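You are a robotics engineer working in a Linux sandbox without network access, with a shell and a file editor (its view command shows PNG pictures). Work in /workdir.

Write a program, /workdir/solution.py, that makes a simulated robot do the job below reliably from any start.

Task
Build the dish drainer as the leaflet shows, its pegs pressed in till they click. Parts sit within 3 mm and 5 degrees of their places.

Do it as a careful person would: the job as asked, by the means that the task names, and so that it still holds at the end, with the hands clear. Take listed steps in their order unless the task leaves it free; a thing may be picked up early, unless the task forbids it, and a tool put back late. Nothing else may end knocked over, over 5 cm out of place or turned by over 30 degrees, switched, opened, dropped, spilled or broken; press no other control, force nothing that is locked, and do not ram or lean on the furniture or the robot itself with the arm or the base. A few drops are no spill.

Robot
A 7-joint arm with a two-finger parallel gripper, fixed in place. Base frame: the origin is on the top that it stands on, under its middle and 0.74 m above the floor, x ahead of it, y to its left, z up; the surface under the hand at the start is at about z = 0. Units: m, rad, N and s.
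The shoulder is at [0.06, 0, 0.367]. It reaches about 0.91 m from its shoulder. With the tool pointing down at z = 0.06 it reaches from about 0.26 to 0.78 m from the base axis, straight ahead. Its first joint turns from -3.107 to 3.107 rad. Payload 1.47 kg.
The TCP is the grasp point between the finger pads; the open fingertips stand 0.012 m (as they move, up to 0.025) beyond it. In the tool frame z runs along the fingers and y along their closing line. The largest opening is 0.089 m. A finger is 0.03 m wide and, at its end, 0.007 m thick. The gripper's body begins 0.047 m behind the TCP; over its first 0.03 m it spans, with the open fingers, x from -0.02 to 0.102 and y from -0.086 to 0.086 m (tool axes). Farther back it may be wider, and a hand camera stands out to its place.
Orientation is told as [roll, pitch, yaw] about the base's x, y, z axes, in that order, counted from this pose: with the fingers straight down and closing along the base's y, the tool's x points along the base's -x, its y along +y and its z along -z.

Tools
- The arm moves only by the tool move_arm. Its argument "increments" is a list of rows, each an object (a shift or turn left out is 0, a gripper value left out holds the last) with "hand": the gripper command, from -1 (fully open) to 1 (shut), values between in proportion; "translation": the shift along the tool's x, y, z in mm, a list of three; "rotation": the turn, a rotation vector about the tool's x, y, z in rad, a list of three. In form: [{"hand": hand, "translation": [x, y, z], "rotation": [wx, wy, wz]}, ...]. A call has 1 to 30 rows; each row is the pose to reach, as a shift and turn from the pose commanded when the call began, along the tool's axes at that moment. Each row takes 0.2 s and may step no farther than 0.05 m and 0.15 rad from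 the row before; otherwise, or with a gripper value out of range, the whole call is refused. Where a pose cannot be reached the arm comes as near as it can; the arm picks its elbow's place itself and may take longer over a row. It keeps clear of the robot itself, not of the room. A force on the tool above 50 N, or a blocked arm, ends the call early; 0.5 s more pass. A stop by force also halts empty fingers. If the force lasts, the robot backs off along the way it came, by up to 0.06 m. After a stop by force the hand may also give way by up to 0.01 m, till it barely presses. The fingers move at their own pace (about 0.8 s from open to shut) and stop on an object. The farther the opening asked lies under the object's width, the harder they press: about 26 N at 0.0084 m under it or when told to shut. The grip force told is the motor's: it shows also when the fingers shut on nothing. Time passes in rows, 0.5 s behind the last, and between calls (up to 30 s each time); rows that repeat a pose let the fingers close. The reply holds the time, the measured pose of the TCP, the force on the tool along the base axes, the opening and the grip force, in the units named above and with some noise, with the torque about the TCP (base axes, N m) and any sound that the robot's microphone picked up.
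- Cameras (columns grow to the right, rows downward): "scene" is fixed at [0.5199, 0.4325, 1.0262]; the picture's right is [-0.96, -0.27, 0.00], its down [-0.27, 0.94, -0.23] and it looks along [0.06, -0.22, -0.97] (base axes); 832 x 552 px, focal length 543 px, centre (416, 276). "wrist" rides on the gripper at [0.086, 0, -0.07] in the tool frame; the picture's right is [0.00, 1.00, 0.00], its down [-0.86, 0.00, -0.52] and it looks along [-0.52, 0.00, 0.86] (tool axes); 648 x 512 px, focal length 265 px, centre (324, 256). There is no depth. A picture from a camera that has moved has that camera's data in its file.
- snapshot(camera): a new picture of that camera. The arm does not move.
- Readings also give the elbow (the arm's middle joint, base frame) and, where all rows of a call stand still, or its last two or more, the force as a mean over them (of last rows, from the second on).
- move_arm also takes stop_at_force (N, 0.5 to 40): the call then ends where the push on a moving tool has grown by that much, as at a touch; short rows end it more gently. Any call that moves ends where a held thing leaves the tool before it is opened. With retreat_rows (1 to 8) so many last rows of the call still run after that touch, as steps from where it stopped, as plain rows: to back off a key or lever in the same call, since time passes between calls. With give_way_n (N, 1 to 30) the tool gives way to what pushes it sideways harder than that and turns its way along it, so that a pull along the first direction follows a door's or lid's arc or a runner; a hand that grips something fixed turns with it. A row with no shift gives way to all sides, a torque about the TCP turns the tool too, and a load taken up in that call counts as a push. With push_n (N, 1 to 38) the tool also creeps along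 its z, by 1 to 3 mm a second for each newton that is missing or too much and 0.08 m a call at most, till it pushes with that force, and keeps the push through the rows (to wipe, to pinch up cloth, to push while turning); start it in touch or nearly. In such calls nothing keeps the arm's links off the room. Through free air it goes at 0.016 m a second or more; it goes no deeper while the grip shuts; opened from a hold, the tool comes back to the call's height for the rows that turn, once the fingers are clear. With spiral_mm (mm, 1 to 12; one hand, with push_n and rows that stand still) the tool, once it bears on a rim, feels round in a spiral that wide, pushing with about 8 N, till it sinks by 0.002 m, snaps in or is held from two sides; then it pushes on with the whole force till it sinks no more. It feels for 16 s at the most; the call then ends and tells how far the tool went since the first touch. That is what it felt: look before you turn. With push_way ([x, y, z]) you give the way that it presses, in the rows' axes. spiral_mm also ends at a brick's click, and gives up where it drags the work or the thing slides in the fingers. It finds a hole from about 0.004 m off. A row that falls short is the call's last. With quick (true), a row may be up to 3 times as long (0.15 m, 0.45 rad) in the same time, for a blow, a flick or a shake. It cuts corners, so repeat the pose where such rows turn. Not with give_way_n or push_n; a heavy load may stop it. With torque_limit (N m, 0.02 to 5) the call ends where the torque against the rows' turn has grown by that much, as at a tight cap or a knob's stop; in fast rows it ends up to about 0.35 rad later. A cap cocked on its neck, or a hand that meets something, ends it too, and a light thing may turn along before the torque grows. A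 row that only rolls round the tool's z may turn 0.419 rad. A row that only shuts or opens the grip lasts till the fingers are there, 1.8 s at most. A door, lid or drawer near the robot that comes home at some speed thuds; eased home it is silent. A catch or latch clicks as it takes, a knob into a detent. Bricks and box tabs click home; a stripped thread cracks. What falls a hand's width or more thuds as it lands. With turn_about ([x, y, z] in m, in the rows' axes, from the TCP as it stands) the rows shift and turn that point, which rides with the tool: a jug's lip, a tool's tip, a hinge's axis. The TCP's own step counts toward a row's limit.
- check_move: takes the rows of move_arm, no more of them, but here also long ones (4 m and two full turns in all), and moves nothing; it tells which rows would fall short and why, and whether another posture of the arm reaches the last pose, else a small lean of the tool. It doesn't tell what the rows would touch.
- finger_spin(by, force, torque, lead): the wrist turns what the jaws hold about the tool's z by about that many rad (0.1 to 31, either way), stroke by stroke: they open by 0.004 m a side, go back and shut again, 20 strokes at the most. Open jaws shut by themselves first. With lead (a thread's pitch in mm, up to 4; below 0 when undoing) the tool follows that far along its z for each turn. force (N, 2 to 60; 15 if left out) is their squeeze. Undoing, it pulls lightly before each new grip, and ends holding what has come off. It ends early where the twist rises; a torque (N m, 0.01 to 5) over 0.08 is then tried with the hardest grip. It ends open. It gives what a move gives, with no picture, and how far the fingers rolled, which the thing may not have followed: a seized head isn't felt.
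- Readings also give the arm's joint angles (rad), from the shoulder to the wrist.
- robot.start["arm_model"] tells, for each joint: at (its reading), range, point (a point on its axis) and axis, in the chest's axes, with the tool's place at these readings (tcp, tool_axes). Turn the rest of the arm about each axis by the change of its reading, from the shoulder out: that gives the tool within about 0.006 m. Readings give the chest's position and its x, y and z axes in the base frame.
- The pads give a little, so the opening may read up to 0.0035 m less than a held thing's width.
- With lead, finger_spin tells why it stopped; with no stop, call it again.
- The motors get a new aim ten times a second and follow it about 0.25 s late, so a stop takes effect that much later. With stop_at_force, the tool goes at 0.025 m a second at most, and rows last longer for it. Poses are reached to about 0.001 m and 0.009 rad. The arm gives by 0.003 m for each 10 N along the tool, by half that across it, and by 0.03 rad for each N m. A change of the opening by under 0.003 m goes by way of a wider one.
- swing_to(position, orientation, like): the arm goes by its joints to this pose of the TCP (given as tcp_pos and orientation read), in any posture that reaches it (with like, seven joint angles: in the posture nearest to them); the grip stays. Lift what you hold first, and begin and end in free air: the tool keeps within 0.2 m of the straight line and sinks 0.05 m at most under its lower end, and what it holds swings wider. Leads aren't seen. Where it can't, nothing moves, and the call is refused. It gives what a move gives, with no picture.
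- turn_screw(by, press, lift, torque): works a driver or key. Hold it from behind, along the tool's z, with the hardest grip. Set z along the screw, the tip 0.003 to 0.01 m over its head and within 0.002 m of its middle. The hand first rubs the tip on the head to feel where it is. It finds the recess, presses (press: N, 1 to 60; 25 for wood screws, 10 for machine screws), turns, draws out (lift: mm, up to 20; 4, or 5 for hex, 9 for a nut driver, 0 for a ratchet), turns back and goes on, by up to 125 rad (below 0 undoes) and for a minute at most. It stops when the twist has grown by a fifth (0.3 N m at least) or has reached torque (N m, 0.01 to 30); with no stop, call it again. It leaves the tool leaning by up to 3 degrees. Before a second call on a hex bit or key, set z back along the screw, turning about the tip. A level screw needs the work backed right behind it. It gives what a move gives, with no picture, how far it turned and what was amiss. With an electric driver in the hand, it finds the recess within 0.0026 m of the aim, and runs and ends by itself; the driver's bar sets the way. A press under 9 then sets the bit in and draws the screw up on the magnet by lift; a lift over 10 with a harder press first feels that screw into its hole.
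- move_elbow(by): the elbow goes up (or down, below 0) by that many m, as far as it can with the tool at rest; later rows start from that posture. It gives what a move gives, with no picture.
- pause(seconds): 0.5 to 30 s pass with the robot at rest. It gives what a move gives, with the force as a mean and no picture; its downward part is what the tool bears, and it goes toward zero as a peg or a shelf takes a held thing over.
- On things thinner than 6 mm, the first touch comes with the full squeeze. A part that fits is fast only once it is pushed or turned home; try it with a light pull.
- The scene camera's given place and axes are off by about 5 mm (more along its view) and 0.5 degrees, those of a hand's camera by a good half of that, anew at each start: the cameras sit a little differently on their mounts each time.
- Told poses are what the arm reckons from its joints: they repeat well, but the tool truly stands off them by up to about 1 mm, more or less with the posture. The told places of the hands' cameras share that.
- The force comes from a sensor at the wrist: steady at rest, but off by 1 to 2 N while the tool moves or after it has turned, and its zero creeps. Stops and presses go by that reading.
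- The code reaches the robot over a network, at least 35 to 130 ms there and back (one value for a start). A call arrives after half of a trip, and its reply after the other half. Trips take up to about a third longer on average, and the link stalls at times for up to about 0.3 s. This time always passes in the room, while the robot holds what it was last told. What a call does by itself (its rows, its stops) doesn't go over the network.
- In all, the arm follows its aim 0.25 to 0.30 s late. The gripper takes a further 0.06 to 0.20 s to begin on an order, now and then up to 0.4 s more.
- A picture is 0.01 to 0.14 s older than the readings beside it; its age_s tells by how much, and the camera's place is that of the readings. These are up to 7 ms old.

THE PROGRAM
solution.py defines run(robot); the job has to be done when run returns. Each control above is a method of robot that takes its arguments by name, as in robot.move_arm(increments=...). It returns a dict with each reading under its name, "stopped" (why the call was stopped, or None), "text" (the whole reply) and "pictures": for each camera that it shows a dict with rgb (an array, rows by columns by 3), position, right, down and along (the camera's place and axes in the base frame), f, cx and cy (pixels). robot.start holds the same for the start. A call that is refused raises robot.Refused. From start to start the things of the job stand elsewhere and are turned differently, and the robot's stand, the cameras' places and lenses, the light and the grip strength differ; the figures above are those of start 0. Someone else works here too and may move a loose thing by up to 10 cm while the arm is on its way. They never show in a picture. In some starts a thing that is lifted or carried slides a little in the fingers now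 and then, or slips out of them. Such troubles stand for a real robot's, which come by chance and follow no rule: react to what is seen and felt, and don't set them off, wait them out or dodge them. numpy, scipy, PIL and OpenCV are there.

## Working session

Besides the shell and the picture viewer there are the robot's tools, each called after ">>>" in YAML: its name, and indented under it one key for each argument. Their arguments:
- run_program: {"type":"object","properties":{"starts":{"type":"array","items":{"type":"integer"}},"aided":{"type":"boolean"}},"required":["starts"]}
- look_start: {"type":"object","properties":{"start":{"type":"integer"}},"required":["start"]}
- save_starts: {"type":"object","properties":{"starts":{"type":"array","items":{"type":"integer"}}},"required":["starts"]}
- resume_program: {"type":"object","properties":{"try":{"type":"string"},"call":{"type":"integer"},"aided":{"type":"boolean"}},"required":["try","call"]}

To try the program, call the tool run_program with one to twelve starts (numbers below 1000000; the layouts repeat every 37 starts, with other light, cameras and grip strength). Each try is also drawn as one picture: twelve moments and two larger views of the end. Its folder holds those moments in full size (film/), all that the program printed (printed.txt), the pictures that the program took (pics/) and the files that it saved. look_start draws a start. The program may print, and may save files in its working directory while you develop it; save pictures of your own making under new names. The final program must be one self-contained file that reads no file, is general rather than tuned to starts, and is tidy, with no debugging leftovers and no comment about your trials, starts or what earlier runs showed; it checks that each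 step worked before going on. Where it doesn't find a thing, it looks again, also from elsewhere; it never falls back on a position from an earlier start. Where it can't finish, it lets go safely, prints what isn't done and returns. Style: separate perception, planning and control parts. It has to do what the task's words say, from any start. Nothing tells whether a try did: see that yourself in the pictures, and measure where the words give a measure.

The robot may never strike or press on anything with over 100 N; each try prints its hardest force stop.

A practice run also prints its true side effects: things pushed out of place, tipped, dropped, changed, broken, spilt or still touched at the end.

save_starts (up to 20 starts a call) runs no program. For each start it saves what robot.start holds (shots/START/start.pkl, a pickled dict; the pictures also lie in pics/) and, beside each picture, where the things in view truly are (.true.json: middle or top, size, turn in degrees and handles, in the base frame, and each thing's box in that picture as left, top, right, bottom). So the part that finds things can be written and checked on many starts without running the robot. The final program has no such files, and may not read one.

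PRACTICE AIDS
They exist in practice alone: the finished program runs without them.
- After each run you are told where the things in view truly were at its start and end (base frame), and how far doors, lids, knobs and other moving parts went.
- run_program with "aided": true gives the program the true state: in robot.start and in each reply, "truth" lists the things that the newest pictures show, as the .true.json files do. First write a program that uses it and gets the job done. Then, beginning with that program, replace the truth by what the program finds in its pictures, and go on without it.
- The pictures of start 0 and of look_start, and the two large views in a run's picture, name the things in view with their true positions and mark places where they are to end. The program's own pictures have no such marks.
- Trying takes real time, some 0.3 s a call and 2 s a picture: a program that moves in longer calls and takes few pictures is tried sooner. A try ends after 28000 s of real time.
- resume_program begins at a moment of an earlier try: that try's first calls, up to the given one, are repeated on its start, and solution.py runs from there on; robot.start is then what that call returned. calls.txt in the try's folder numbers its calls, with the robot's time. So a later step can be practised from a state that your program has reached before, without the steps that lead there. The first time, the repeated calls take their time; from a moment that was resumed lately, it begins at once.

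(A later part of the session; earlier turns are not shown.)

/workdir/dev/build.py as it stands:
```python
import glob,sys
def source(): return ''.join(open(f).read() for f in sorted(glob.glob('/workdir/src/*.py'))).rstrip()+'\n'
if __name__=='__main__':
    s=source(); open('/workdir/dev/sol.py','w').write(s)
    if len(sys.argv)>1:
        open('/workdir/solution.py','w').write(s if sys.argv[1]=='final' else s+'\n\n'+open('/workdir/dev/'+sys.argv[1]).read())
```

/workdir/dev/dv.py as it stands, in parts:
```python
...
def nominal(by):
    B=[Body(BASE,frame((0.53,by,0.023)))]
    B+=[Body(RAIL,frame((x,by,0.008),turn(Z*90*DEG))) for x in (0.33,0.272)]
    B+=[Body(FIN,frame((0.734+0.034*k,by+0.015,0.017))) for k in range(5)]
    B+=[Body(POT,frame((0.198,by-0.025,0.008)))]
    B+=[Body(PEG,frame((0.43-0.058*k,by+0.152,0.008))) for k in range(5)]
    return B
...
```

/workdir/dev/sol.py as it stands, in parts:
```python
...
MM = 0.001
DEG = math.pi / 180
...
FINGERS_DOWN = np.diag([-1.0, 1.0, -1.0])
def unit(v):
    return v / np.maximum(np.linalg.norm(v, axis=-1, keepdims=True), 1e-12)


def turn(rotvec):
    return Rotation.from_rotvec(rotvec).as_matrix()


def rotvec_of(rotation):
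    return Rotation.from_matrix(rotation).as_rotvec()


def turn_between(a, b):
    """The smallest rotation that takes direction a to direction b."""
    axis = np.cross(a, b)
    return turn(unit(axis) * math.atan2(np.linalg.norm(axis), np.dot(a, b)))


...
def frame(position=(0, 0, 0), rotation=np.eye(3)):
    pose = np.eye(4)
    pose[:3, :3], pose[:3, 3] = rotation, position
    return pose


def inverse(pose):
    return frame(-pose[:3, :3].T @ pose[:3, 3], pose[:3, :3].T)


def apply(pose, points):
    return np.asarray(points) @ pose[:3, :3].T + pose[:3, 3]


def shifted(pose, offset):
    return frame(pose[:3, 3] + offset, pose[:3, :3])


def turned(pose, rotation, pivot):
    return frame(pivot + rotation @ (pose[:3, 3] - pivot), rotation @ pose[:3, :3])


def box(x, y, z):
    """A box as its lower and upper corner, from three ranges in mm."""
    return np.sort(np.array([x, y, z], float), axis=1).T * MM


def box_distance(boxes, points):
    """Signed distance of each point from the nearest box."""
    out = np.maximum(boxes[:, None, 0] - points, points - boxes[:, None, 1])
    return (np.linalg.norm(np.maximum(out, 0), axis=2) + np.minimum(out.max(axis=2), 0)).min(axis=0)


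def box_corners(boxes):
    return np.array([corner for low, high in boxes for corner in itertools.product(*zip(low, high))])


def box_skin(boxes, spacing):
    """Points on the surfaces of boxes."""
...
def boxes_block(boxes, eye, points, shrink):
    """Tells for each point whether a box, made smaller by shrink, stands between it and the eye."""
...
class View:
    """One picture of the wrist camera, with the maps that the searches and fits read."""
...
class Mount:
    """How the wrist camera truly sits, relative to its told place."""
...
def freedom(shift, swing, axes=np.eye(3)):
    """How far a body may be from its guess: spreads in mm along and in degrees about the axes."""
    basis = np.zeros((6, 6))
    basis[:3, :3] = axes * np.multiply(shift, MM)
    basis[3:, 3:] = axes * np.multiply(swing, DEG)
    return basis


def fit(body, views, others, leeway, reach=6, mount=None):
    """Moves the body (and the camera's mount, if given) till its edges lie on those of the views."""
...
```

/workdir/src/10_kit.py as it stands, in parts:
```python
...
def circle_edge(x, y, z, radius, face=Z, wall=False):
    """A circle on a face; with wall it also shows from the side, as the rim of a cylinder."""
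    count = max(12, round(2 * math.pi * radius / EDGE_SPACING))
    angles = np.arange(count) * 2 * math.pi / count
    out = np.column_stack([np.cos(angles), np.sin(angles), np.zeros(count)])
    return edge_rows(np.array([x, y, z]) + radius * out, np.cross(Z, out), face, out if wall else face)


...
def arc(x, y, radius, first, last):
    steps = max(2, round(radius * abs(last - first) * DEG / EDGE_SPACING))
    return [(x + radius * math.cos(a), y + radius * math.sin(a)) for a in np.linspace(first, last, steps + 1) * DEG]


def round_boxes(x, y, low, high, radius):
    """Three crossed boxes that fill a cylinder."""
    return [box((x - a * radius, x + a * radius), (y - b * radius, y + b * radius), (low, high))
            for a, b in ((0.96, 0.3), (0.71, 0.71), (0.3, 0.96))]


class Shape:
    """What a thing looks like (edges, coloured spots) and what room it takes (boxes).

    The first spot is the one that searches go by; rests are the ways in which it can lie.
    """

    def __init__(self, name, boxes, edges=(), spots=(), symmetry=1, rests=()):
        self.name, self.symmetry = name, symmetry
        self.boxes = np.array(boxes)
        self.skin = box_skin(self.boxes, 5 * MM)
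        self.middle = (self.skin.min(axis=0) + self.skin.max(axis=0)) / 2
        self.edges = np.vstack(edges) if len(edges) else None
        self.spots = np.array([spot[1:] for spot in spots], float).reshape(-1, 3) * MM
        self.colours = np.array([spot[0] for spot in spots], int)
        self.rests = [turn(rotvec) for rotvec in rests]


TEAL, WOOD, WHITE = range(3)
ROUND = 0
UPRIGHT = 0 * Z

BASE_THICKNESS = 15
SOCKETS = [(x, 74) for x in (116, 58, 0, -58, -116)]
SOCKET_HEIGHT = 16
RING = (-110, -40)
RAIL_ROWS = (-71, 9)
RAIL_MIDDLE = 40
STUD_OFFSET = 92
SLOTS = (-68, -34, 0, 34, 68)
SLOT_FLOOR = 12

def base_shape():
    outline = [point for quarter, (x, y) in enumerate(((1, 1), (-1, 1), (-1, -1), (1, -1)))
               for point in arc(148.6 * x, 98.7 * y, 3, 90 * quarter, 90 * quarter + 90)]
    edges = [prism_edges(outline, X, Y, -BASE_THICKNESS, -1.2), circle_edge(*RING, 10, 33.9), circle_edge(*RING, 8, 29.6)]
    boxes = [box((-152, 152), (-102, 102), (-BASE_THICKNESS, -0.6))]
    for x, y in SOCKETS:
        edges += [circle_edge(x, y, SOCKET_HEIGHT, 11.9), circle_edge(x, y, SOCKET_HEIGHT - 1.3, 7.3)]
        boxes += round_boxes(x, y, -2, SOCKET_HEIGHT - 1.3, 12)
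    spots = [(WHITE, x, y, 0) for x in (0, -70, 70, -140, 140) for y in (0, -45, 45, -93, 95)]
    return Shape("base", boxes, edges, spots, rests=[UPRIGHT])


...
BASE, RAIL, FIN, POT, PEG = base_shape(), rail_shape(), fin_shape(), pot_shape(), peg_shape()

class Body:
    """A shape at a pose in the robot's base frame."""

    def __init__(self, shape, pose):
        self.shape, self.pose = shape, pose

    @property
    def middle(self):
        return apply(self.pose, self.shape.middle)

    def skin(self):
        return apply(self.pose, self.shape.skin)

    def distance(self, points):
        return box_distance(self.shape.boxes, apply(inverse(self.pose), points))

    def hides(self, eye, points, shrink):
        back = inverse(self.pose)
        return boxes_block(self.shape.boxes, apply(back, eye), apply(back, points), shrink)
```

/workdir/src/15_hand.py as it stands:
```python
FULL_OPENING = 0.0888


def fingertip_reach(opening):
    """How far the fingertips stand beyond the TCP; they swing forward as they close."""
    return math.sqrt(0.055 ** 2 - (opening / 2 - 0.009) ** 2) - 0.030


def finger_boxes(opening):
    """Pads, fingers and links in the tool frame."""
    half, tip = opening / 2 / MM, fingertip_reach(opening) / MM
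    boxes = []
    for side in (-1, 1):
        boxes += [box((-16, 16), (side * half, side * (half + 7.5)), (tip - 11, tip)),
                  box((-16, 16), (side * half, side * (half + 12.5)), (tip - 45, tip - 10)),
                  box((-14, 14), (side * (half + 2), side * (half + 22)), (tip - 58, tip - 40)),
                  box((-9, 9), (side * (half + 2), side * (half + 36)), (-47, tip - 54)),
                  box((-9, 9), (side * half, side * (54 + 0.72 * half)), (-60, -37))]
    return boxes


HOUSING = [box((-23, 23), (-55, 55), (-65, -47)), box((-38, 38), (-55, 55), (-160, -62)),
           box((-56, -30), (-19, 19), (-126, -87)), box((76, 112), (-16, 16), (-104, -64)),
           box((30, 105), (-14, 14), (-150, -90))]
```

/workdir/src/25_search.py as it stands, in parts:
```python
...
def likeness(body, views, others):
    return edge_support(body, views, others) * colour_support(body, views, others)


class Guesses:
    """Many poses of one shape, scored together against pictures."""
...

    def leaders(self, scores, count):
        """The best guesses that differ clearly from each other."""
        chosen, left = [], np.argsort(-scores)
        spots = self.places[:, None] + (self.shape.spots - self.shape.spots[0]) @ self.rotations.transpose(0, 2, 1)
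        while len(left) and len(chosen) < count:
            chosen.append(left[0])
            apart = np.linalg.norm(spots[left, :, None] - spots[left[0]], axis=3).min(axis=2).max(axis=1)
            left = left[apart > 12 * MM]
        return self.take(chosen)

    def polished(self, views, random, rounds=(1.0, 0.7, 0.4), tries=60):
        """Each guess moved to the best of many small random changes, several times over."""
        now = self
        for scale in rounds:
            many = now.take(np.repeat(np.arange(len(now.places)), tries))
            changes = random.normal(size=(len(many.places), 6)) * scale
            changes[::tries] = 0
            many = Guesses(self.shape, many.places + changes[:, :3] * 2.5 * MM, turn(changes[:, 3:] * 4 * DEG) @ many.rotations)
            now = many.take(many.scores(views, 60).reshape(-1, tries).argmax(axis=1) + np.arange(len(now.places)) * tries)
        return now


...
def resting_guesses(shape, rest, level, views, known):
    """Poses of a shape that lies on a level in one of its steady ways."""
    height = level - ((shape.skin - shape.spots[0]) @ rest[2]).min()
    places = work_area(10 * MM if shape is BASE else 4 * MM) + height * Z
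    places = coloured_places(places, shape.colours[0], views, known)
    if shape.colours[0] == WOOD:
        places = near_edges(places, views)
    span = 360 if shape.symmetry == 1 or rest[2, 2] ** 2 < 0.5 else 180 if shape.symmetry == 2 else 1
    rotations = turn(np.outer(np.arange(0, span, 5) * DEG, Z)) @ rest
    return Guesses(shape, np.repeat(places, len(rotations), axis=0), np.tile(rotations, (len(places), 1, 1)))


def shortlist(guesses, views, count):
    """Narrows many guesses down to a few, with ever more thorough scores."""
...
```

View /tmp/a.jpg

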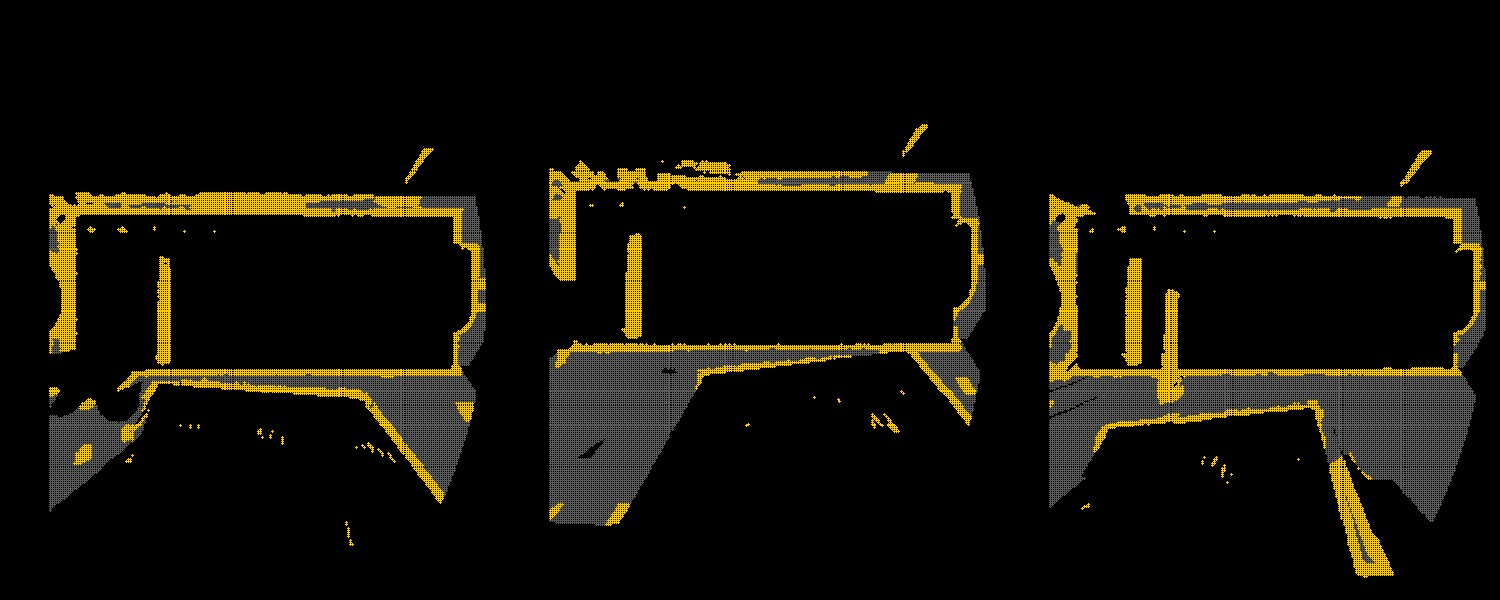

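```bash
cd /workdir/src; python3 - <<'E'
s=open('10_kit.py').read()
s=s.replace('''class Body:
''','''COMB = Shape("comb", [box((-13, 13), (side * 33, side * 51), (-9, 15)) for side in (-1, 1)])
PEG_HOLDER = Shape("peg holder", round_boxes(0, 0, 0, 14, 12))
HOLDERS = {FIN: COMB, PEG: PEG_HOLDER}
STEPS = {RAIL: 2, FIN: 5, POT: 1, PEG: 5}


class Seat:
    """A part's place in the base's frame; entry is how far above it the part first meets its guide."""

    def __init__(self, shape, place, entry):
        self.shape, self.pose, self.entry = shape, frame(np.array(place) * MM), entry * MM


SEATS = ([Seat(RAIL, (RAIL_MIDDLE, y, 0), STUD_HEIGHT) for y in RAIL_ROWS]
         + [Seat(FIN, (RAIL_MIDDLE + x, sum(RAIL_ROWS) / 2, SLOT_FLOOR), 16) for x in SLOTS]
         + [Seat(POT, (*RING, 0), RING_HEIGHT)]
         + [Seat(PEG, (x, y, 0.5), SOCKET_HEIGHT) for x, y in SOCKETS])


class Body:
''')
s=s.replace('RING = (-110, -40)\n','RING = (-110, -40)\nRING_HEIGHT = 10\n').replace('STUD_OFFSET = 92\n','STUD_OFFSET = 92\nSTUD_HEIGHT = 12\n')
s=s.replace('circle_edge(*RING, 10, 33.9), circle_edge(*RING, 8, 29.6)]','circle_edge(*RING, RING_HEIGHT, 33.9),\n             circle_edge(*RING, RING_HEIGHT - 2, 29.6)]')
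s=s.replace('''    spots = [(WHITE, x, y, 0)''','''    small = [box((x - 3, x + 3), (y - 3, y + 3), (0, RING_HEIGHT)) for x, y in arc(*RING, 32, 0, 360)[::2]]
    small += [box((x - 4, x + 4), (y - 4, y + 4), (0, STUD_HEIGHT)) for y in RAIL_ROWS
              for x in (RAIL_MIDDLE - STUD_OFFSET, RAIL_MIDDLE + STUD_OFFSET)]
    spots = [(WHITE, x, y, 0)''')
s=s.replace('return Shape("base", boxes, edges, spots, rests=[UPRIGHT])','return Shape("base", boxes, edges, spots, rests=[UPRIGHT], small=small)')
s=s.replace('symmetry=1, rests=()):','symmetry=1, rests=(), small=()):')
s=s.replace('self.skin = box_skin(self.boxes, 5 * MM)','self.skin = box_skin([*boxes, *small], 5 * MM)')
s=s.replace('''    The first spot is the one that searches go by; rests are the ways in which it can lie.
''','''    The first spot is the one that searches go by; rests are the ways in which it can lie;
    small boxes can be bumped into but hide nothing.
''')
s=s.replace('''    def hides(self, eye, points, shrink):
        back = inverse(self.pose)
        return boxes_block(self.shape.boxes, apply(back, eye), apply(back, points), shrink)
''','''    def hides(self, eye, points, shrink):
        back = inverse(self.pose)
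        eye, points = apply(back, eye), apply(back, points)
        hidden = boxes_block(self.shape.bounds, eye, points, min(shrink, 0))
        if hidden.any():
            hidden[hidden] = boxes_block(self.shape.boxes, eye, points[hidden], shrink)
        return hidden

    def overlaps(self, other):
        return (other.distance(self.skin()) < 0.5 * MM).mean() > 0.25


def nearest_twin(shape, pose, like):
    """Of the poses in which a shape looks just as in this one, the one turned most like another."""
    own = pose[:3, :3].T @ like[:3, :3]
    spin = math.atan2(own[1, 0] - own[0, 1], own[0, 0] + own[1, 1])
    if shape.symmetry != ROUND:
        sector = 2 * math.pi / shape.symmetry
        spin = round(spin / sector) * sector
    return pose @ frame(rotation=turn(Z * spin))


def misfit(body, pose):
    """How far a body is off a pose: the shift of its middle in that pose's axes, and the angle."""
    off = inverse(nearest_twin(body.shape, pose, body.pose)) @ body.pose
    shift = pose[:3, :3].T @ (body.middle - apply(pose, body.shape.middle))
    return shift, np.linalg.norm(rotvec_of(off[:3, :3]))
''')
s=s.replace('''        self.middle = (self.skin.min(axis=0) + self.skin.max(axis=0)) / 2
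''','''        self.bounds = np.array([[self.skin.min(axis=0), self.skin.max(axis=0)]])
        self.middle = self.bounds[0].mean(axis=0)
''')
open('10_kit.py','w').write(s)
E
cat > 28_scene.py <<'E'
def refit(body, views, others, leeway, random, spread=1.5):
    """Fits a body that may be some way off its guess, and tells how well it then matches."""
    changes = random.normal(size=(600, 6)) @ leeway.T * spread
    rotations = turn(changes[:, 3:]) @ body.pose[:3, :3]
    places = body.middle + changes[:, :3] + rotations @ (body.shape.spots[0] - body.shape.middle)
    guesses = Guesses(body.shape, places, rotations)
    guesses = guesses.leaders(guesses.scores(views, 120), 3, 4 * MM)
    trials = [Body(body.shape, body.pose)] + [guesses.body(i) for i in range(len(guesses.places))]
    scores = []
    for trial in trials:
        fit(trial, views, others, leeway, 5)
        scores.append(likeness(trial, views, others))
    best = int(np.argmax(scores + np.eye(len(trials))[0] * 0.02))
    body.pose = trials[best].pose
    return scores[best]


def lookalikes(body):
    """Poses that share most of their edges with this one."""
    half_turn = frame(rotation=turn(Z * math.pi))
    changes = {RAIL: [frame(X * side * 34 * MM) for side in (-1, 1)],
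               FIN: [frame(Y * y * MM) @ flip for y in (-20, -9, 0, 9, 20) for flip in (np.eye(4), half_turn)]}
    return [Body(body.shape, body.pose @ change) for change in changes.get(body.shape, [])]


class Scene:
    """All that the robot knows of the work place."""

    SURE, LIKELY = 0.5, 0.36
    LOOSE = freedom(3, 4)

    def __init__(self):
        self.mount = Mount()
        self.random = np.random.default_rng(0)
        self.base = None
        self.parts, self.holders = [], []
        self.clutter = np.zeros((0, 3))

    @property
    def level(self):
        """The height of the board under the base."""
        return self.base.pose[2, 3] - BASE_THICKNESS * MM

    def others(self, body=None):
        return [other for other in [self.base, *self.parts, *self.holders] if other is not body]

    def obstacles(self, body=None):
        return np.concatenate([other.skin() for other in self.others(body)] + [self.clutter])

    def seat_pose(self, seat):
        return self.base.pose @ seat.pose

    def sits_in(self, part, seat, shift=2.2 * MM, angle=3.5 * DEG):
        off, tilt = misfit(part, self.seat_pose(seat))
        return part.shape is seat.shape and np.linalg.norm(off) < shift and tilt < angle

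    def open_seats(self, shape):
        return [seat for seat in SEATS if seat.shape is shape and not any(self.sits_in(p, seat) for p in self.parts)]

    def loose_parts(self, shape):
        return [part for part in self.parts if part.shape is shape and not any(self.sits_in(part, s) for s in SEATS)]

    def missing(self, shape):
        return STEPS[shape] - sum(part.shape is shape for part in self.parts)

    def find_base(self, views):
        guesses = shortlist(resting_guesses(BASE, np.eye(3), BOARD_THICKNESS, views, []), views, 6)
        bodies = [guesses.body(i) for i in range(len(guesses.places))]
        for body in bodies:
            fit(body, views, [], freedom((10, 10, 5), (0, 0, 5)), 12)
        bodies += [Body(BASE, body.pose @ frame(rotation=turn(Z * math.pi))) for body in bodies]
        scores = [likeness(body, views, []) for body in bodies]
        if scores and max(scores) > self.SURE:
            self.base = bodies[int(np.argmax(scores))]
        return self.base is not None

    def calibrate(self, views):
        """Fits the base and the camera's mount together, to views from several sides."""
        for reach in (14, 3):
            fit(self.base, views, self.others(self.base), freedom((5, 5, 5), (0, 0, 2)), reach, self.mount)
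        return likeness(self.base, views, self.others(self.base)) > self.SURE

    def follow_base(self, views, held=None):
        """Refits the base to fresh views; what is seated on it goes along."""
        before = self.base.pose
        seated = [part for part in self.parts if any(self.sits_in(part, seat) for seat in SEATS) and part is not held]
        fit(self.base, views, self.others(self.base), freedom((1, 1, 0.6), (0, 0, 0.2)), 4)
        for part in seated:
            part.pose = self.base.pose @ inverse(before) @ part.pose
        return likeness(self.base, views, self.others(self.base))

    def recheck(self, views):
        """Refits the known parts to fresh views and forgets those that are no longer there."""
        for part in list(self.parts):
            fit(part, views, self.others(part), self.LOOSE, 4)
            if likeness(part, views, self.others(part)) < self.LIKELY:
                self.parts.remove(part)

    def _adopt(self, guesses, views, threshold):
        """Takes the best matches among the guesses as parts, those in front before those they hide."""
        shape = guesses.shape
        guesses = shortlist(guesses, views, self.missing(shape) * 2 + 3).polished(views, self.random)
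        bodies, found = [guesses.body(i) for i in range(len(guesses.places))], []
        while bodies and self.missing(shape):
            known = self.others()
            for body in bodies:
                if not found or np.linalg.norm(body.middle - found[-1].middle) < 0.06:
                    fit(body, views, known, self.LOOSE, 5)
            bodies = [body for body in bodies if not any(body.overlaps(other) for other in self.parts)]
            scores = [likeness(body, views, known) for body in bodies]
            if not bodies or max(scores) < threshold:
                break
            found.append(bodies.pop(int(np.argmax(scores))))
            self.parts.append(found[-1])
        for part in found:
            known = self.others(part)
            trials = [Body(shape, part.pose)] + lookalikes(part)
            for trial in trials:
                fit(trial, views, known, self.LOOSE, 4)
            part.pose = max(trials, key=lambda trial: likeness(trial, views, known)).pose

    def find_parts(self, views, shapes, thorough):
        """Searches for missing parts: upright on the board first, then however they may lie."""
        table, top = self.level - BOARD_THICKNESS, self.base.pose[2, 3]
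        for shape in shapes:
            ways = [(rest, level) for rest in shape.rests for level in (self.level, table, top)]
            for rest, level in ways if thorough else ways[:1]:
                if self.missing(shape):
                    self._adopt(resting_guesses(shape, rest, level, views, self.others()), views, self.SURE)

    def note_holders(self):
        """Fins and pegs that stand upright on the board stand in holders, which stay when they go."""
        for part in self.parts:
            if part.shape in HOLDERS and part.pose[2, 2] > 0.98 and part.skin()[:, 2].min() < self.level + 5 * MM:
                self.holders.append(Body(HOLDERS[part.shape], part.pose))


E
python3 - <<'E'
s=open('/workdir/src/25_search.py').read()
s=s.replace('def leaders(self, scores, count):','def leaders(self, scores, count, spacing=12 * MM):').replace('left[apart > 12 * MM]','left[apart > spacing]')
s=s.replace('''        return self.take(chosen)''','''        return self.take(np.array(chosen, int))''')
s=s.replace('''        now = self
        for scale in rounds:''','''        now = self
        for scale in rounds if len(self.places) else ():''')
s=s.replace('''    rotations = turn(np.outer(np.arange(0, span, 5) * DEG, Z)) @ rest''','''    rotations = turn(np.outer(np.arange(0, span, 5) * DEG, Z)) @ rest''')
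open('/workdir/src/25_search.py','w').write(s)
s=open('/workdir/src/10_kit.py').read()
s=s.replace('BASE_THICKNESS = 15\n','BOARD_THICKNESS = 8 * MM\nBASE_THICKNESS = 15\n')
open('/workdir/src/10_kit.py','w').write(s)
E
cat > 40_plan.py <<'E'
# ======================================================================================
# Planning
# ======================================================================================


def tool_pose(position, yaw, lean=0 * Z):
    """The tool turned about the vertical by yaw, then leaned by a level rotation vector."""
    return frame(position, turn(lean) @ turn(Z * yaw) @ FINGERS_DOWN)


def backed_off(pose, distance):
    return shifted(pose, -distance * pose[:3, 2])


class Kinematics:
    """The arm's joints, to tell which tool poses it reaches at ease with its elbow up."""

    ELBOW_RANGE = (0.62, 3.0)
    LIMIT_MARGIN = 0.25

    def __init__(self, start):
        model, chest = start["arm_model"], frame(start["chest position"], np.array(start["chest axes"]).T)
        self.at = np.array(model["at"])
        self.low, self.high = np.array(model["range"]).T + np.array([[1], [-1]]) * self.LIMIT_MARGIN
        self.low[3], self.high[3] = self.ELBOW_RANGE
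        self.points = apply(chest, model["point"])
        self.axes = unit(np.array(model["axis"]) @ chest[:3, :3].T)
        self.tool = chest @ frame(model["tcp"], Rotation.from_matrix(np.array(model["tool_axes"]).T).as_matrix())
        self.shoulder = self.points[1]

    def forward(self, joints):
        rotation, origin = np.tile(np.eye(3), (len(joints), 1, 1)), np.zeros((len(joints), 3))
        points, axes = [], []
        for point, axis, angles in zip(self.points, self.axes, (joints - self.at).T):
            points.append(rotation @ point + origin)
            axes.append(rotation @ axis)
            rotation = rotation @ turn(np.outer(angles, axis))
            origin = points[-1] - rotation @ point
        return rotation @ self.tool[:3, 3] + origin, rotation @ self.tool[:3, :3], np.stack(points, 1), np.stack(axes, 1)

    def heading(self, position):
        return math.atan2(position[1] - self.shoulder[1], position[0] - self.shoulder[0])

    def yaw_and_lean(self, pose):
        """Splits a tool pose's rotation; the yaw runs over the last joint's range without a jump."""
        lean, heading = turn_between(-Z, pose[:3, 2]), self.heading(pose[:3, 3])
        level = lean.T @ pose[:3, :3] @ FINGERS_DOWN
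        return heading + (math.atan2(level[1, 0], level[0, 0]) - heading) % (2 * math.pi), rotvec_of(lean)

    def solve(self, poses):
        """Joint angles for tool poses, whether each is reached, and where the joints then are."""
        poses = np.array(poses)
        headings = np.array([self.heading(pose[:3, 3]) for pose in poses])
        joints = np.tile([0, 0.3, 0, 1.9, 0, 0.9, math.pi], (len(poses), 1))
        joints[:, 0] = headings
        joints[:, 6] += headings - [self.yaw_and_lean(pose)[0] for pose in poses]
        for step in range(30):
            place, rotation, points, axes = self.forward(joints)
            error = np.hstack([poses[:, :3, 3] - place, 0.3 * rotvec_of(poses[:, :3, :3] @ rotation.transpose(0, 2, 1))])
            reached = np.linalg.norm(error, axis=1) < 0.7 * MM
            if reached.all():
                break
            slopes = np.concatenate([np.cross(axes, place[:, None] - points), 0.3 * axes], axis=2)
            eager = slopes * np.array([1, 1, 0.3, 1, 1, 1, 1])[:, None]
            change = (eager @ np.linalg.solve(slopes.transpose(0, 2, 1) @ eager + 1e-4 * np.eye(6), error[..., None]))[..., 0]
            change /= np.maximum(1, np.abs(change).max(axis=1, keepdims=True) / 0.4)
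            joints = np.clip(joints + change, self.low, self.high)
        return joints, reached, points

    def between(self, start, end, step, angle):
        """Poses from start (left out) to end, no farther apart than a step and an angle."""
        (yaw_a, lean_a), (yaw_b, lean_b) = self.yaw_and_lean(start), self.yaw_and_lean(end)
        shift = end[:3, 3] - start[:3, 3]
        swing = abs(yaw_b - yaw_a) + np.linalg.norm(lean_b - lean_a)
        count = max(1, math.ceil(max(np.linalg.norm(shift) / step, swing / angle)))
        return [tool_pose(start[:3, 3] + s * shift, yaw_a + s * (yaw_b - yaw_a), lean_a + s * (lean_b - lean_a))
                for s in np.arange(1, count + 1) / count]

    def within_reach(self, pose):
        """The pose, moved level towards or away from the shoulder if the arm needs that."""
        outward = unit((pose[:3, 3] - self.shoulder) * [1, 1, 0])
        options = [shifted(pose, outward * 0.01 * k) for k in sorted(range(-15, 16), key=abs)]
        return options[int(np.argmax(self.solve(options)[1]))]


class Grasp:
    """A way to hold a part: the tool's pose in the part's frame, once the pads have squared it up.

    depth is how far the fingertips pass into the part's outline; cant is the angle by which the
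    pads may be askew as they close, where the arm can't reach the square pose.
    """

    def __init__(self, tip, approach, closing, width, depth, cost, cant=0.0, room=8 * MM):
        axes = np.column_stack([np.cross(closing, approach), closing, approach])
        self.hold = frame(tip - approach * fingertip_reach(width), axes)
        self.entry = turned(self.hold, turn(axes[:, 0] * cant), tip - approach * depth / 2)
        self.width, self.depth, self.cost, self.cant = width, depth, cost, cant
        self.opening = min(FULL_OPENING, width / math.cos(cant) + depth * math.tan(abs(cant)) + 2 * room)


def signed(*values):
    return sorted({sign * value for value in values for sign in (-1, 1)})


def rail_grasps():
    for x, pitch, depth, cant, room, side in itertools.product(
            signed(0, 17, 34, 51), signed(0, 15, 30), (22, 16, 11), signed(0, 7, 13, 19), (8, 4), (-1, 1)):
        approach = turn(Y * pitch * DEG) @ -Z
        tip = np.array([x, 0, 28 - depth + 12 * abs(approach[0])]) * MM
        cost = abs(x) / 40 + (22 - depth) / 8 + abs(cant) / 8 + (8 - room) / 5
        yield Grasp(tip, approach, side * Y, 22 * MM, depth * MM, cost, cant * DEG, room * MM)


def fin_grasps():
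    rim = FIN.skin[FIN.skin[:, 0] > 0]
    for y, pitch, cant, side in itertools.product(
            signed(0, 20), signed(0, 25, 45, 65), signed(0, 4, 8, 12, 16, 20, 23, 26, 29, 32, 36), (-1, 1)):
        approach, middle = turn(X * pitch * DEG) @ -Z, np.array([0, y, 35]) * MM
        ahead = (rim - middle) @ approach
        edge = ahead[np.abs((rim - middle) @ np.cross(X, approach)) < 4 * MM].min()
        for depth in (30, 21, 15) if abs(cant) < 5 else (21, 15) if abs(cant) < 13 else (15,):
            cost = abs(y) / 20 + (30 - depth) / 12 + abs(cant) / 5
            yield Grasp(middle + approach * (edge + depth * MM), approach, side * X, 6 * MM, depth * MM, cost, cant * DEG, 5.5 * MM)


def round_grasps(width, holds, room):
    """Grasps across a round part: each hold is a height on its axis, an overshoot and a cost."""
    for (height, overshoot, cost), pitch, spin, side in itertools.product(
            holds, (0, 12, 22, 32, 45, 60, 75), range(0, 360, 15), (-1, 1)):
        if pitch or side > 0:
            closing = turn(Z * spin * DEG) @ Y
            approach = turn(closing * pitch * DEG) @ -Z
            tip = Z * height * MM + approach * overshoot * MM
            yield Grasp(tip, approach, side * closing, width, (overshoot + 22) * MM, cost, room=room)


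GRASPS = {RAIL: list(rail_grasps()), FIN: list(fin_grasps()),
          POT: list(round_grasps(58 * MM, [(74, 22, 0), (82, 18, 0.4), (58, 18, 0.6)], 12 * MM)),
          PEG: list(round_grasps(15.6 * MM, [(82, 22, 0), (82, 12, 0.7), (82, 3, 1.4), (82, -4, 2.5), (82, -7, 3)], 8 * MM))}


def gap(boxes, pose, points, far=0.03):
    """The least distance of the points from boxes at a pose, up to far."""
    local = apply(inverse(pose), points)
    local = local[((local > boxes[:, 0].min(axis=0) - far) & (local < boxes[:, 1].max(axis=0) + far)).all(axis=1)]
    return min(far, box_distance(boxes, local).min()) if len(local) else far


class Planner:
    """Chooses grasps and paths that the arm reaches and that touch nothing."""

    HOVER = 18 * MM
    TRAVEL_GAP = 10 * MM
    WORK_GAP = 2 * MM

    def __init__(self, kinematics, scene):
        self.kinematics, self.scene = kinematics, scene

    def hand_gap(self, pose, opening, points, floor, far=0.03):
        fingers, body = np.array(finger_boxes(opening)), np.array(HOUSING + WRIST)
        lowest = apply(pose, box_corners([*fingers, *body]))[:, 2].min()
        return min(gap(fingers, pose, points, far), gap(body, pose, points, far) - 2 * MM, lowest - floor + 1 * MM)

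    def strain(self, pose):
        """What a tool pose costs: for its lean, and for the last joint's turn from its middle."""
        yaw, lean = self.kinematics.yaw_and_lean(pose)
        spin = abs(yaw - self.kinematics.heading(pose[:3, 3]) - math.pi)
        return (np.linalg.norm(lean) / (22 * DEG)) ** 1.5 + 0.1 * spin + 2 * max(0, spin - 2.2)

    def reaches(self, groups):
        """For each list of tool poses, whether the arm reaches them all."""
        reached = self.kinematics.solve([pose for group in groups for pose in group])[1]
        return reached.reshape(len(groups), -1).all(axis=1)

    def workable(self, options, points, floor, own=None, batch=40):
        """Of (cost, tool pose, grasp, opening) options, yields the clear and reachable ones, cheapest first."""
        options = sorted(options, key=lambda option: option[0])
        for first in range(0, len(options), batch):
            clear = []
            for cost, pose, grasp, opening in options[first:first + batch]:
                hover = backed_off(pose, grasp.depth + self.HOVER)
                room = self.hand_gap(pose, opening, points, -1, 0.012)
                if room > self.WORK_GAP and self.hand_gap(pose, grasp.width, points[:0], floor) > self.WORK_GAP \
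                        and self.hand_gap(hover, opening, points, floor, 0.012) > self.WORK_GAP \
                        and (own is None or gap(np.array(HOUSING), pose, own, 0.01) > 6 * MM):
                    clear.append((cost + (0.012 - room) / 0.008, pose, grasp, [pose, hover, shifted(pose, 0.035 * Z)]))
            if clear:
                reached = self.reaches([option[3] for option in clear])
                yield from (option[:3] for option in sorted(itertools.compress(clear, reached), key=lambda option: option[0]))

    def near(self, place, part):
        points = self.scene.obstacles(part)
        return points[np.linalg.norm(points - place, axis=1) < 0.38]

    def placings(self, part, grasp, goal, points):
        """Workable ways to leave a part at a goal with a grasp: their cost and the tool's pose."""
        spins = range(0, 360, 360 // part.shape.symmetry if part.shape.symmetry != ROUND else 15)
        tools = [goal @ frame(rotation=turn(Z * spin * DEG)) @ grasp.hold for spin in spins]
        options = [(self.strain(tool), tool, grasp, release_opening(grasp)) for tool in tools if tool[2, 2] < -0.3]
        return self.workable(options, points, self.scene.level)

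    def pick_and_place(self, part, goal, shunned=()):
        """The cheapest grasp that can both take the part and leave it at the goal, and that pose."""
        pose = part.pose
        if part.shape.symmetry == ROUND:
            upright = frame(rotation=turn(Z * math.atan2(pose[1, 2], pose[0, 2])) if pose[2, 2] < 0.998 else np.eye(3))
            part.pose = pose = nearest_twin(part.shape, pose, frame(rotation=turn_between(Z, pose[:3, 2])) @ upright)
        options = []
        for grasp in GRASPS[part.shape]:
            tool = pose @ grasp.entry
            if tool[2, 2] < -0.3:
                later = (math.acos(-grasp.hold[2, 2]) / (22 * DEG)) ** 1.5
                shun = sum(1.5 for other in shunned if np.abs(other - tool).max() < 0.02)
                options.append((grasp.cost + self.strain(tool) + later + shun, tool, grasp, grasp.opening))
        here, there = self.near(part.middle, part), self.near(goal[:3, 3], part)
        floor = min(self.scene.level, part.skin()[:, 2].min())
        found = []
        for cost, _, grasp in itertools.islice(self.workable(options, here, floor, part.skin()), 150):
            if found and cost > min(option[0] for option in found):
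                break
            for more, tool, _ in itertools.islice(self.placings(part, grasp, goal, there), 1):
                later = (math.acos(-grasp.hold[2, 2]) / (22 * DEG)) ** 1.5
                found.append((cost + more - later, grasp, tool @ inverse(grasp.hold)))
            if len(found) > 5:
                break
        return min(found, key=lambda option: option[0])[1:] if found else None

    def route(self, start, goal, opening, held=None):
        """Corners of the lowest path to the goal that keeps the hand and what it holds clear."""
        points = self.scene.obstacles(held)
        grip = inverse(start) @ held.pose if held else None

        def room(pose):
            hand = self.hand_gap(pose, opening, points, self.scene.level - BOARD_THICKNESS, 0.015)
            if not held:
                return hand
            lowest = apply(pose @ grip, held.shape.skin)[:, 2].min()
            return min(hand, gap(held.shape.boxes, pose @ grip, points, 0.015), lowest - self.scene.level)

        ends = [(pose[:3, 3], room(pose)) for pose in (start, goal)]
        middle = tool_pose(self.scene.base.middle, math.pi)
        for stops in ([start, goal], [start, middle, goal]):
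            for height in max(start[2, 3], goal[2, 3]) + np.arange(0, 0.2, 0.012):
                corners = [self.kinematics.within_reach(shifted(pose, (height - pose[2, 3]) * Z)) for pose in stops]
                path = [pose for a, b in zip([start] + corners, corners + [goal])
                        for pose in self.kinematics.between(a, b, 0.012, 0.08)]
                needs = [min([self.TRAVEL_GAP] + [at_end - 1.5 * MM + 0.15 * np.linalg.norm((pose[:3, 3] - end)[:2])
                                                  for end, at_end in ends]) for pose in path]
                if all(room(pose) > need for pose, need in zip(path, needs)) and self.reaches([path[1:-1:3] or path]).all():
                    return corners + [goal]
        raise Trouble("no clear path")


def release_opening(grasp):
    return grasp.width + 12 * MM


E
cat >> 15_hand.py <<'E'
E
python3 - <<'E'
s=open('/workdir/src/15_hand.py').read()
s=s.replace('''           box((30, 105), (-14, 14), (-150, -90))]
''','''           box((30, 105), (-14, 14), (-150, -90))]
WRIST = [box((-48, 48), (-48, 48), (-300, -160))]
''')
open('/workdir/src/15_hand.py','w').write(s)
E
cat > 60_control.py <<'E'
# ======================================================================================
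# Control
# ======================================================================================


class Trouble(Exception):
    """A step didn't go as planned; the robot has to look afresh before it goes on."""


class Arm:
    """Moves the tool through poses in the base frame, and watches for stops and lost parts."""

    def __init__(self, robot, kinematics):
        self.robot, self.kinematics = robot, kinematics
        self.reply = robot.start
        self.command = -1.0
        self.grasp = None
        self.clicked = False

    @property
    def pose(self):
        return frame(self.reply["tcp_pos"], Rotation.from_euler("xyz", self.reply["orientation"]).as_matrix() @ FINGERS_DOWN)

    @property
    def opening(self):
        return self.reply["width"]

    def _send(self, poses, **options):
        """One call through these poses; rows count from where the tool truly is."""
        back = inverse(self.pose)
        rows = [{"hand": self.command, "translation": ((back @ pose)[:3, 3] / MM).tolist(),
                 "rotation": rotvec_of((back @ pose)[:3, :3]).tolist()} for pose in poses]
        self._note(self.robot.move_arm(increments=rows, **options))

    def _note(self, reply):
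        self.reply = reply
        self.clicked |= any(line.startswith("heard") and ("snap" in line or "click" in line)
                            for line in reply["text"].splitlines())
        if self.grasp and ("left the tool" in reply["text"] or self.opening < self.grasp.width - 3.5 * MM):
            self.grasp = None
            raise Trouble("the part slipped out of the fingers")

    def set_opening(self, opening):
        self.command = float(np.clip(1 - 2 * opening / FULL_OPENING, -1, 1))

    def move(self, *corners, step=0.04):
        """Goes through free air, with a short halt at each corner so that it isn't cut."""
        poses, last = [], self.pose
        for corner in corners:
            if poses and np.abs(corner - last).max() < 1e-4:
                continue
            poses += poses[-1:] + self.kinematics.between(last, corner, step, 0.13)
            last = corner
        for first in range(0, len(poses), 30):
            batch = poses[first:first + 30]
            self._send(batch)
            if self.reply["stopped"] or np.linalg.norm(self.pose[:3, 3] - batch[-1][:3, 3]) > 8 * MM:
                raise Trouble("the arm fell short of its aim")

    def settle(self, pose):
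        """Takes out what a longer move leaves over."""
        for _ in range(2):
            off = inverse(self.pose) @ pose
            if np.linalg.norm(off[:3, 3]) > 0.5 * MM or np.linalg.norm(rotvec_of(off[:3, :3])) > 0.006:
                self.move(pose, step=0.01)

    def feel(self, pose, force, **options):
        """Goes slowly to a pose, or as far as it can without pushing harder; tells whether it got there."""
        poses = self.kinematics.between(self.pose, pose, 0.005, 0.03)
        for first in range(0, len(poses), 30):
            self._send(poses[first:first + 30], stop_at_force=force, **options)
            if self.reply["stopped"]:
                return False
        return True

    def press(self, direction, force, spiral=None):
        """Pushes with a force till the part sinks no more, if need be feeling round for the way in."""
        options = {"spiral_mm": spiral} if spiral else {}
        self._send([self.pose] * 8, push_n=force, push_way=(self.pose[:3, :3].T @ direction).tolist(), **options)

    def close(self, grasp):
        self.command = 1.0
        self._send([self.pose])
        if not grasp.width - 3 * MM < self.opening < grasp.width + 3 * MM + grasp.depth * math.tan(abs(grasp.cant)):
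            raise Trouble("the fingers didn't close on the part")
        self.grasp = grasp

    def open(self, opening):
        self.grasp = None
        self.set_opening(opening)
        self._send([self.pose])

    def swing(self, pose):
        """Goes to a pose high in free air by the joints, which puts the elbow up."""
        joints = self.kinematics.solve([pose])[0][0]
        orientation = Rotation.from_matrix(pose[:3, :3] @ FINGERS_DOWN).as_euler("xyz")
        self._note(self.robot.swing_to(position=pose[:3, 3].tolist(), orientation=orientation.tolist(), like=joints.tolist()))

    def look(self, mount):
        picture = self.robot.snapshot(camera="wrist")["pictures"]["wrist"]
        return View(picture, self.pose, self.opening, mount)


E
cat > 80_job.py <<'E'
class Builder:
    """Does the job: looks, takes one part after another to its seat, and checks each."""

    SAFE_HEIGHT = 0.38
    FIRST_LOOKS = [(0.58, 0.05), (0.45, 0.25), (0.45, -0.2), (0.42, 0.0), (0.68, 0.2), (0.66, -0.2)]
    # Viewpoints: the tool's offset from the base in m, its yaw, and its lean about x and y in degrees.
    SURVEY = [((0.22, 0.02, 0.19), 180, (0, -14)), ((0.21, 0.03, 0.17), 90, (0, -8)), ((0.0, -0.01, 0.17), 90, (-26, 0)),
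              ((-0.17, 0.02, 0.22), 90, (0, 0)), ((-0.19, 0.03, 0.22), 180, (0, 0)), ((-0.17, 0.11, 0.22), 270, (0, 0)),
              ((0.02, 0.05, 0.17), 270, (26, 0)), ((0.02, 0.0, 0.18), 180, (0, 0))]
    INSPECTION = [((0.05, 0.0, 0.17), 90, (0, 0)), ((0.06, 0.02, 0.17), 180, (0, 0)), ((-0.04, 0.06, 0.17), 270, (0, 0))]

    def __init__(self, robot):
        kinematics = Kinematics(robot.start)
        self.arm, self.scene = Arm(robot, kinematics), Scene()
        self.planner = Planner(kinematics, self.scene)
        self.shunned = []

    # ---- looking

    def look(self):
        return self.arm.look(self.scene.mount)

    def travel(self, goal, held=None):
        opening = self.arm.opening if held else max(self.arm.opening, (1 - self.arm.command) / 2 * FULL_OPENING)
        grip = inverse(self.arm.pose) @ held.pose if held else None
        self.arm.move(*self.planner.route(self.arm.pose, goal, opening, held), step=0.03 if held else 0.045)
        if held:
            held.pose = self.arm.pose @ grip

    def look_from(self, viewpoints):
        views = []
        self.arm.set_opening(FULL_OPENING)
        for offset, yaw, lean in viewpoints:
            pose = tool_pose(self.scene.base.middle + offset, yaw * DEG, np.array([*lean, 0]) * DEG)
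            self.travel(self.planner.kinematics.within_reach(pose))
            views.append(self.look())
        return views

    def first_survey(self):
        self.arm.move(shifted(self.arm.pose, max(0, self.SAFE_HEIGHT - self.arm.pose[2, 3]) * Z))
        views = []
        for place in self.FIRST_LOOKS:
            self.arm.swing(self.planner.kinematics.within_reach(tool_pose((*place, self.SAFE_HEIGHT - 0.04), math.pi)))
            views.append(self.look())
            if self.scene.find_base(views[-1:]):
                break
        else:
            raise Trouble("the base was not found")
        views += self.look_from(self.SURVEY)
        if not self.scene.calibrate(views):
            raise Trouble("the base could not be measured")
        for thorough in (False, True):
            self.scene.find_parts(views, (PEG, POT, FIN, RAIL), thorough)
        self.scene.note_holders()

    def survey_again(self):
        views = self.look_from(self.SURVEY)
        self.scene.follow_base(views)
        self.scene.recheck(views)
        for thorough in (False, True):
            self.scene.find_parts(views, (PEG, POT, FIN, RAIL), thorough)

    def inspect(self):
        views = self.look_from(self.INSPECTION)
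        self.scene.follow_base(views)
        for part in self.scene.parts:
            if any(self.scene.sits_in(part, seat, 0.02, 0.3) for seat in SEATS):
                fit(part, views, self.scene.others(part), Scene.LOOSE, 4)
                if likeness(part, views, self.scene.others(part)) < Scene.LIKELY:
                    raise Trouble(f"a {part.shape.name} is no longer in its seat")

    # ---- handling one part

    def take(self, part, grasp):
        """Looks at the part from close by, grips it and lifts it clear of its holder."""
        arm, scene = self.arm, self.scene
        arm.set_opening(grasp.opening)
        self.travel(backed_off(part.pose @ grasp.entry, grasp.depth + Planner.HOVER))
        before = Body(part.shape, part.pose)
        score = refit(part, [self.look()], scene.others(part), freedom((2, 2, 0.7), (0.7, 0.7, 1.5)), scene.random)
        part.pose = nearest_twin(part.shape, part.pose, before.pose)
        if score < Scene.LIKELY or np.linalg.norm(part.middle - before.middle) > 8 * MM:
            raise Trouble(f"the {part.shape.name} is not where it was")
        target = part.pose @ grasp.entry
        self.shunned.append(target)
        arm.settle(backed_off(target, grasp.depth + 6 * MM))
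        if not arm.feel(target, 10):
            raise Trouble(f"the fingers met something on their way to the {part.shape.name}")
        arm.close(grasp)
        grip = inverse(grasp.hold)
        arm.feel(shifted(arm.pose, 0.028 * Z), 35)
        part.pose = arm.pose @ grip
        self.shunned.pop()

    def measure_in_hand(self, part):
        views = [self.look()]
        leeway = freedom((3, 0.6, 4), (0.8, 5, 0.8), self.arm.pose[:3, :3])
        if refit(part, views, self.scene.others(part), leeway, self.scene.random) < Scene.LIKELY:
            raise Trouble(f"the {part.shape.name} can't be made out in the hand")
        return views

    def insert(self, part, seat, goal):
        """Lines the held part up over its seat and feels it in; tells whether it went all the way."""
        arm, scene = self.arm, self.scene
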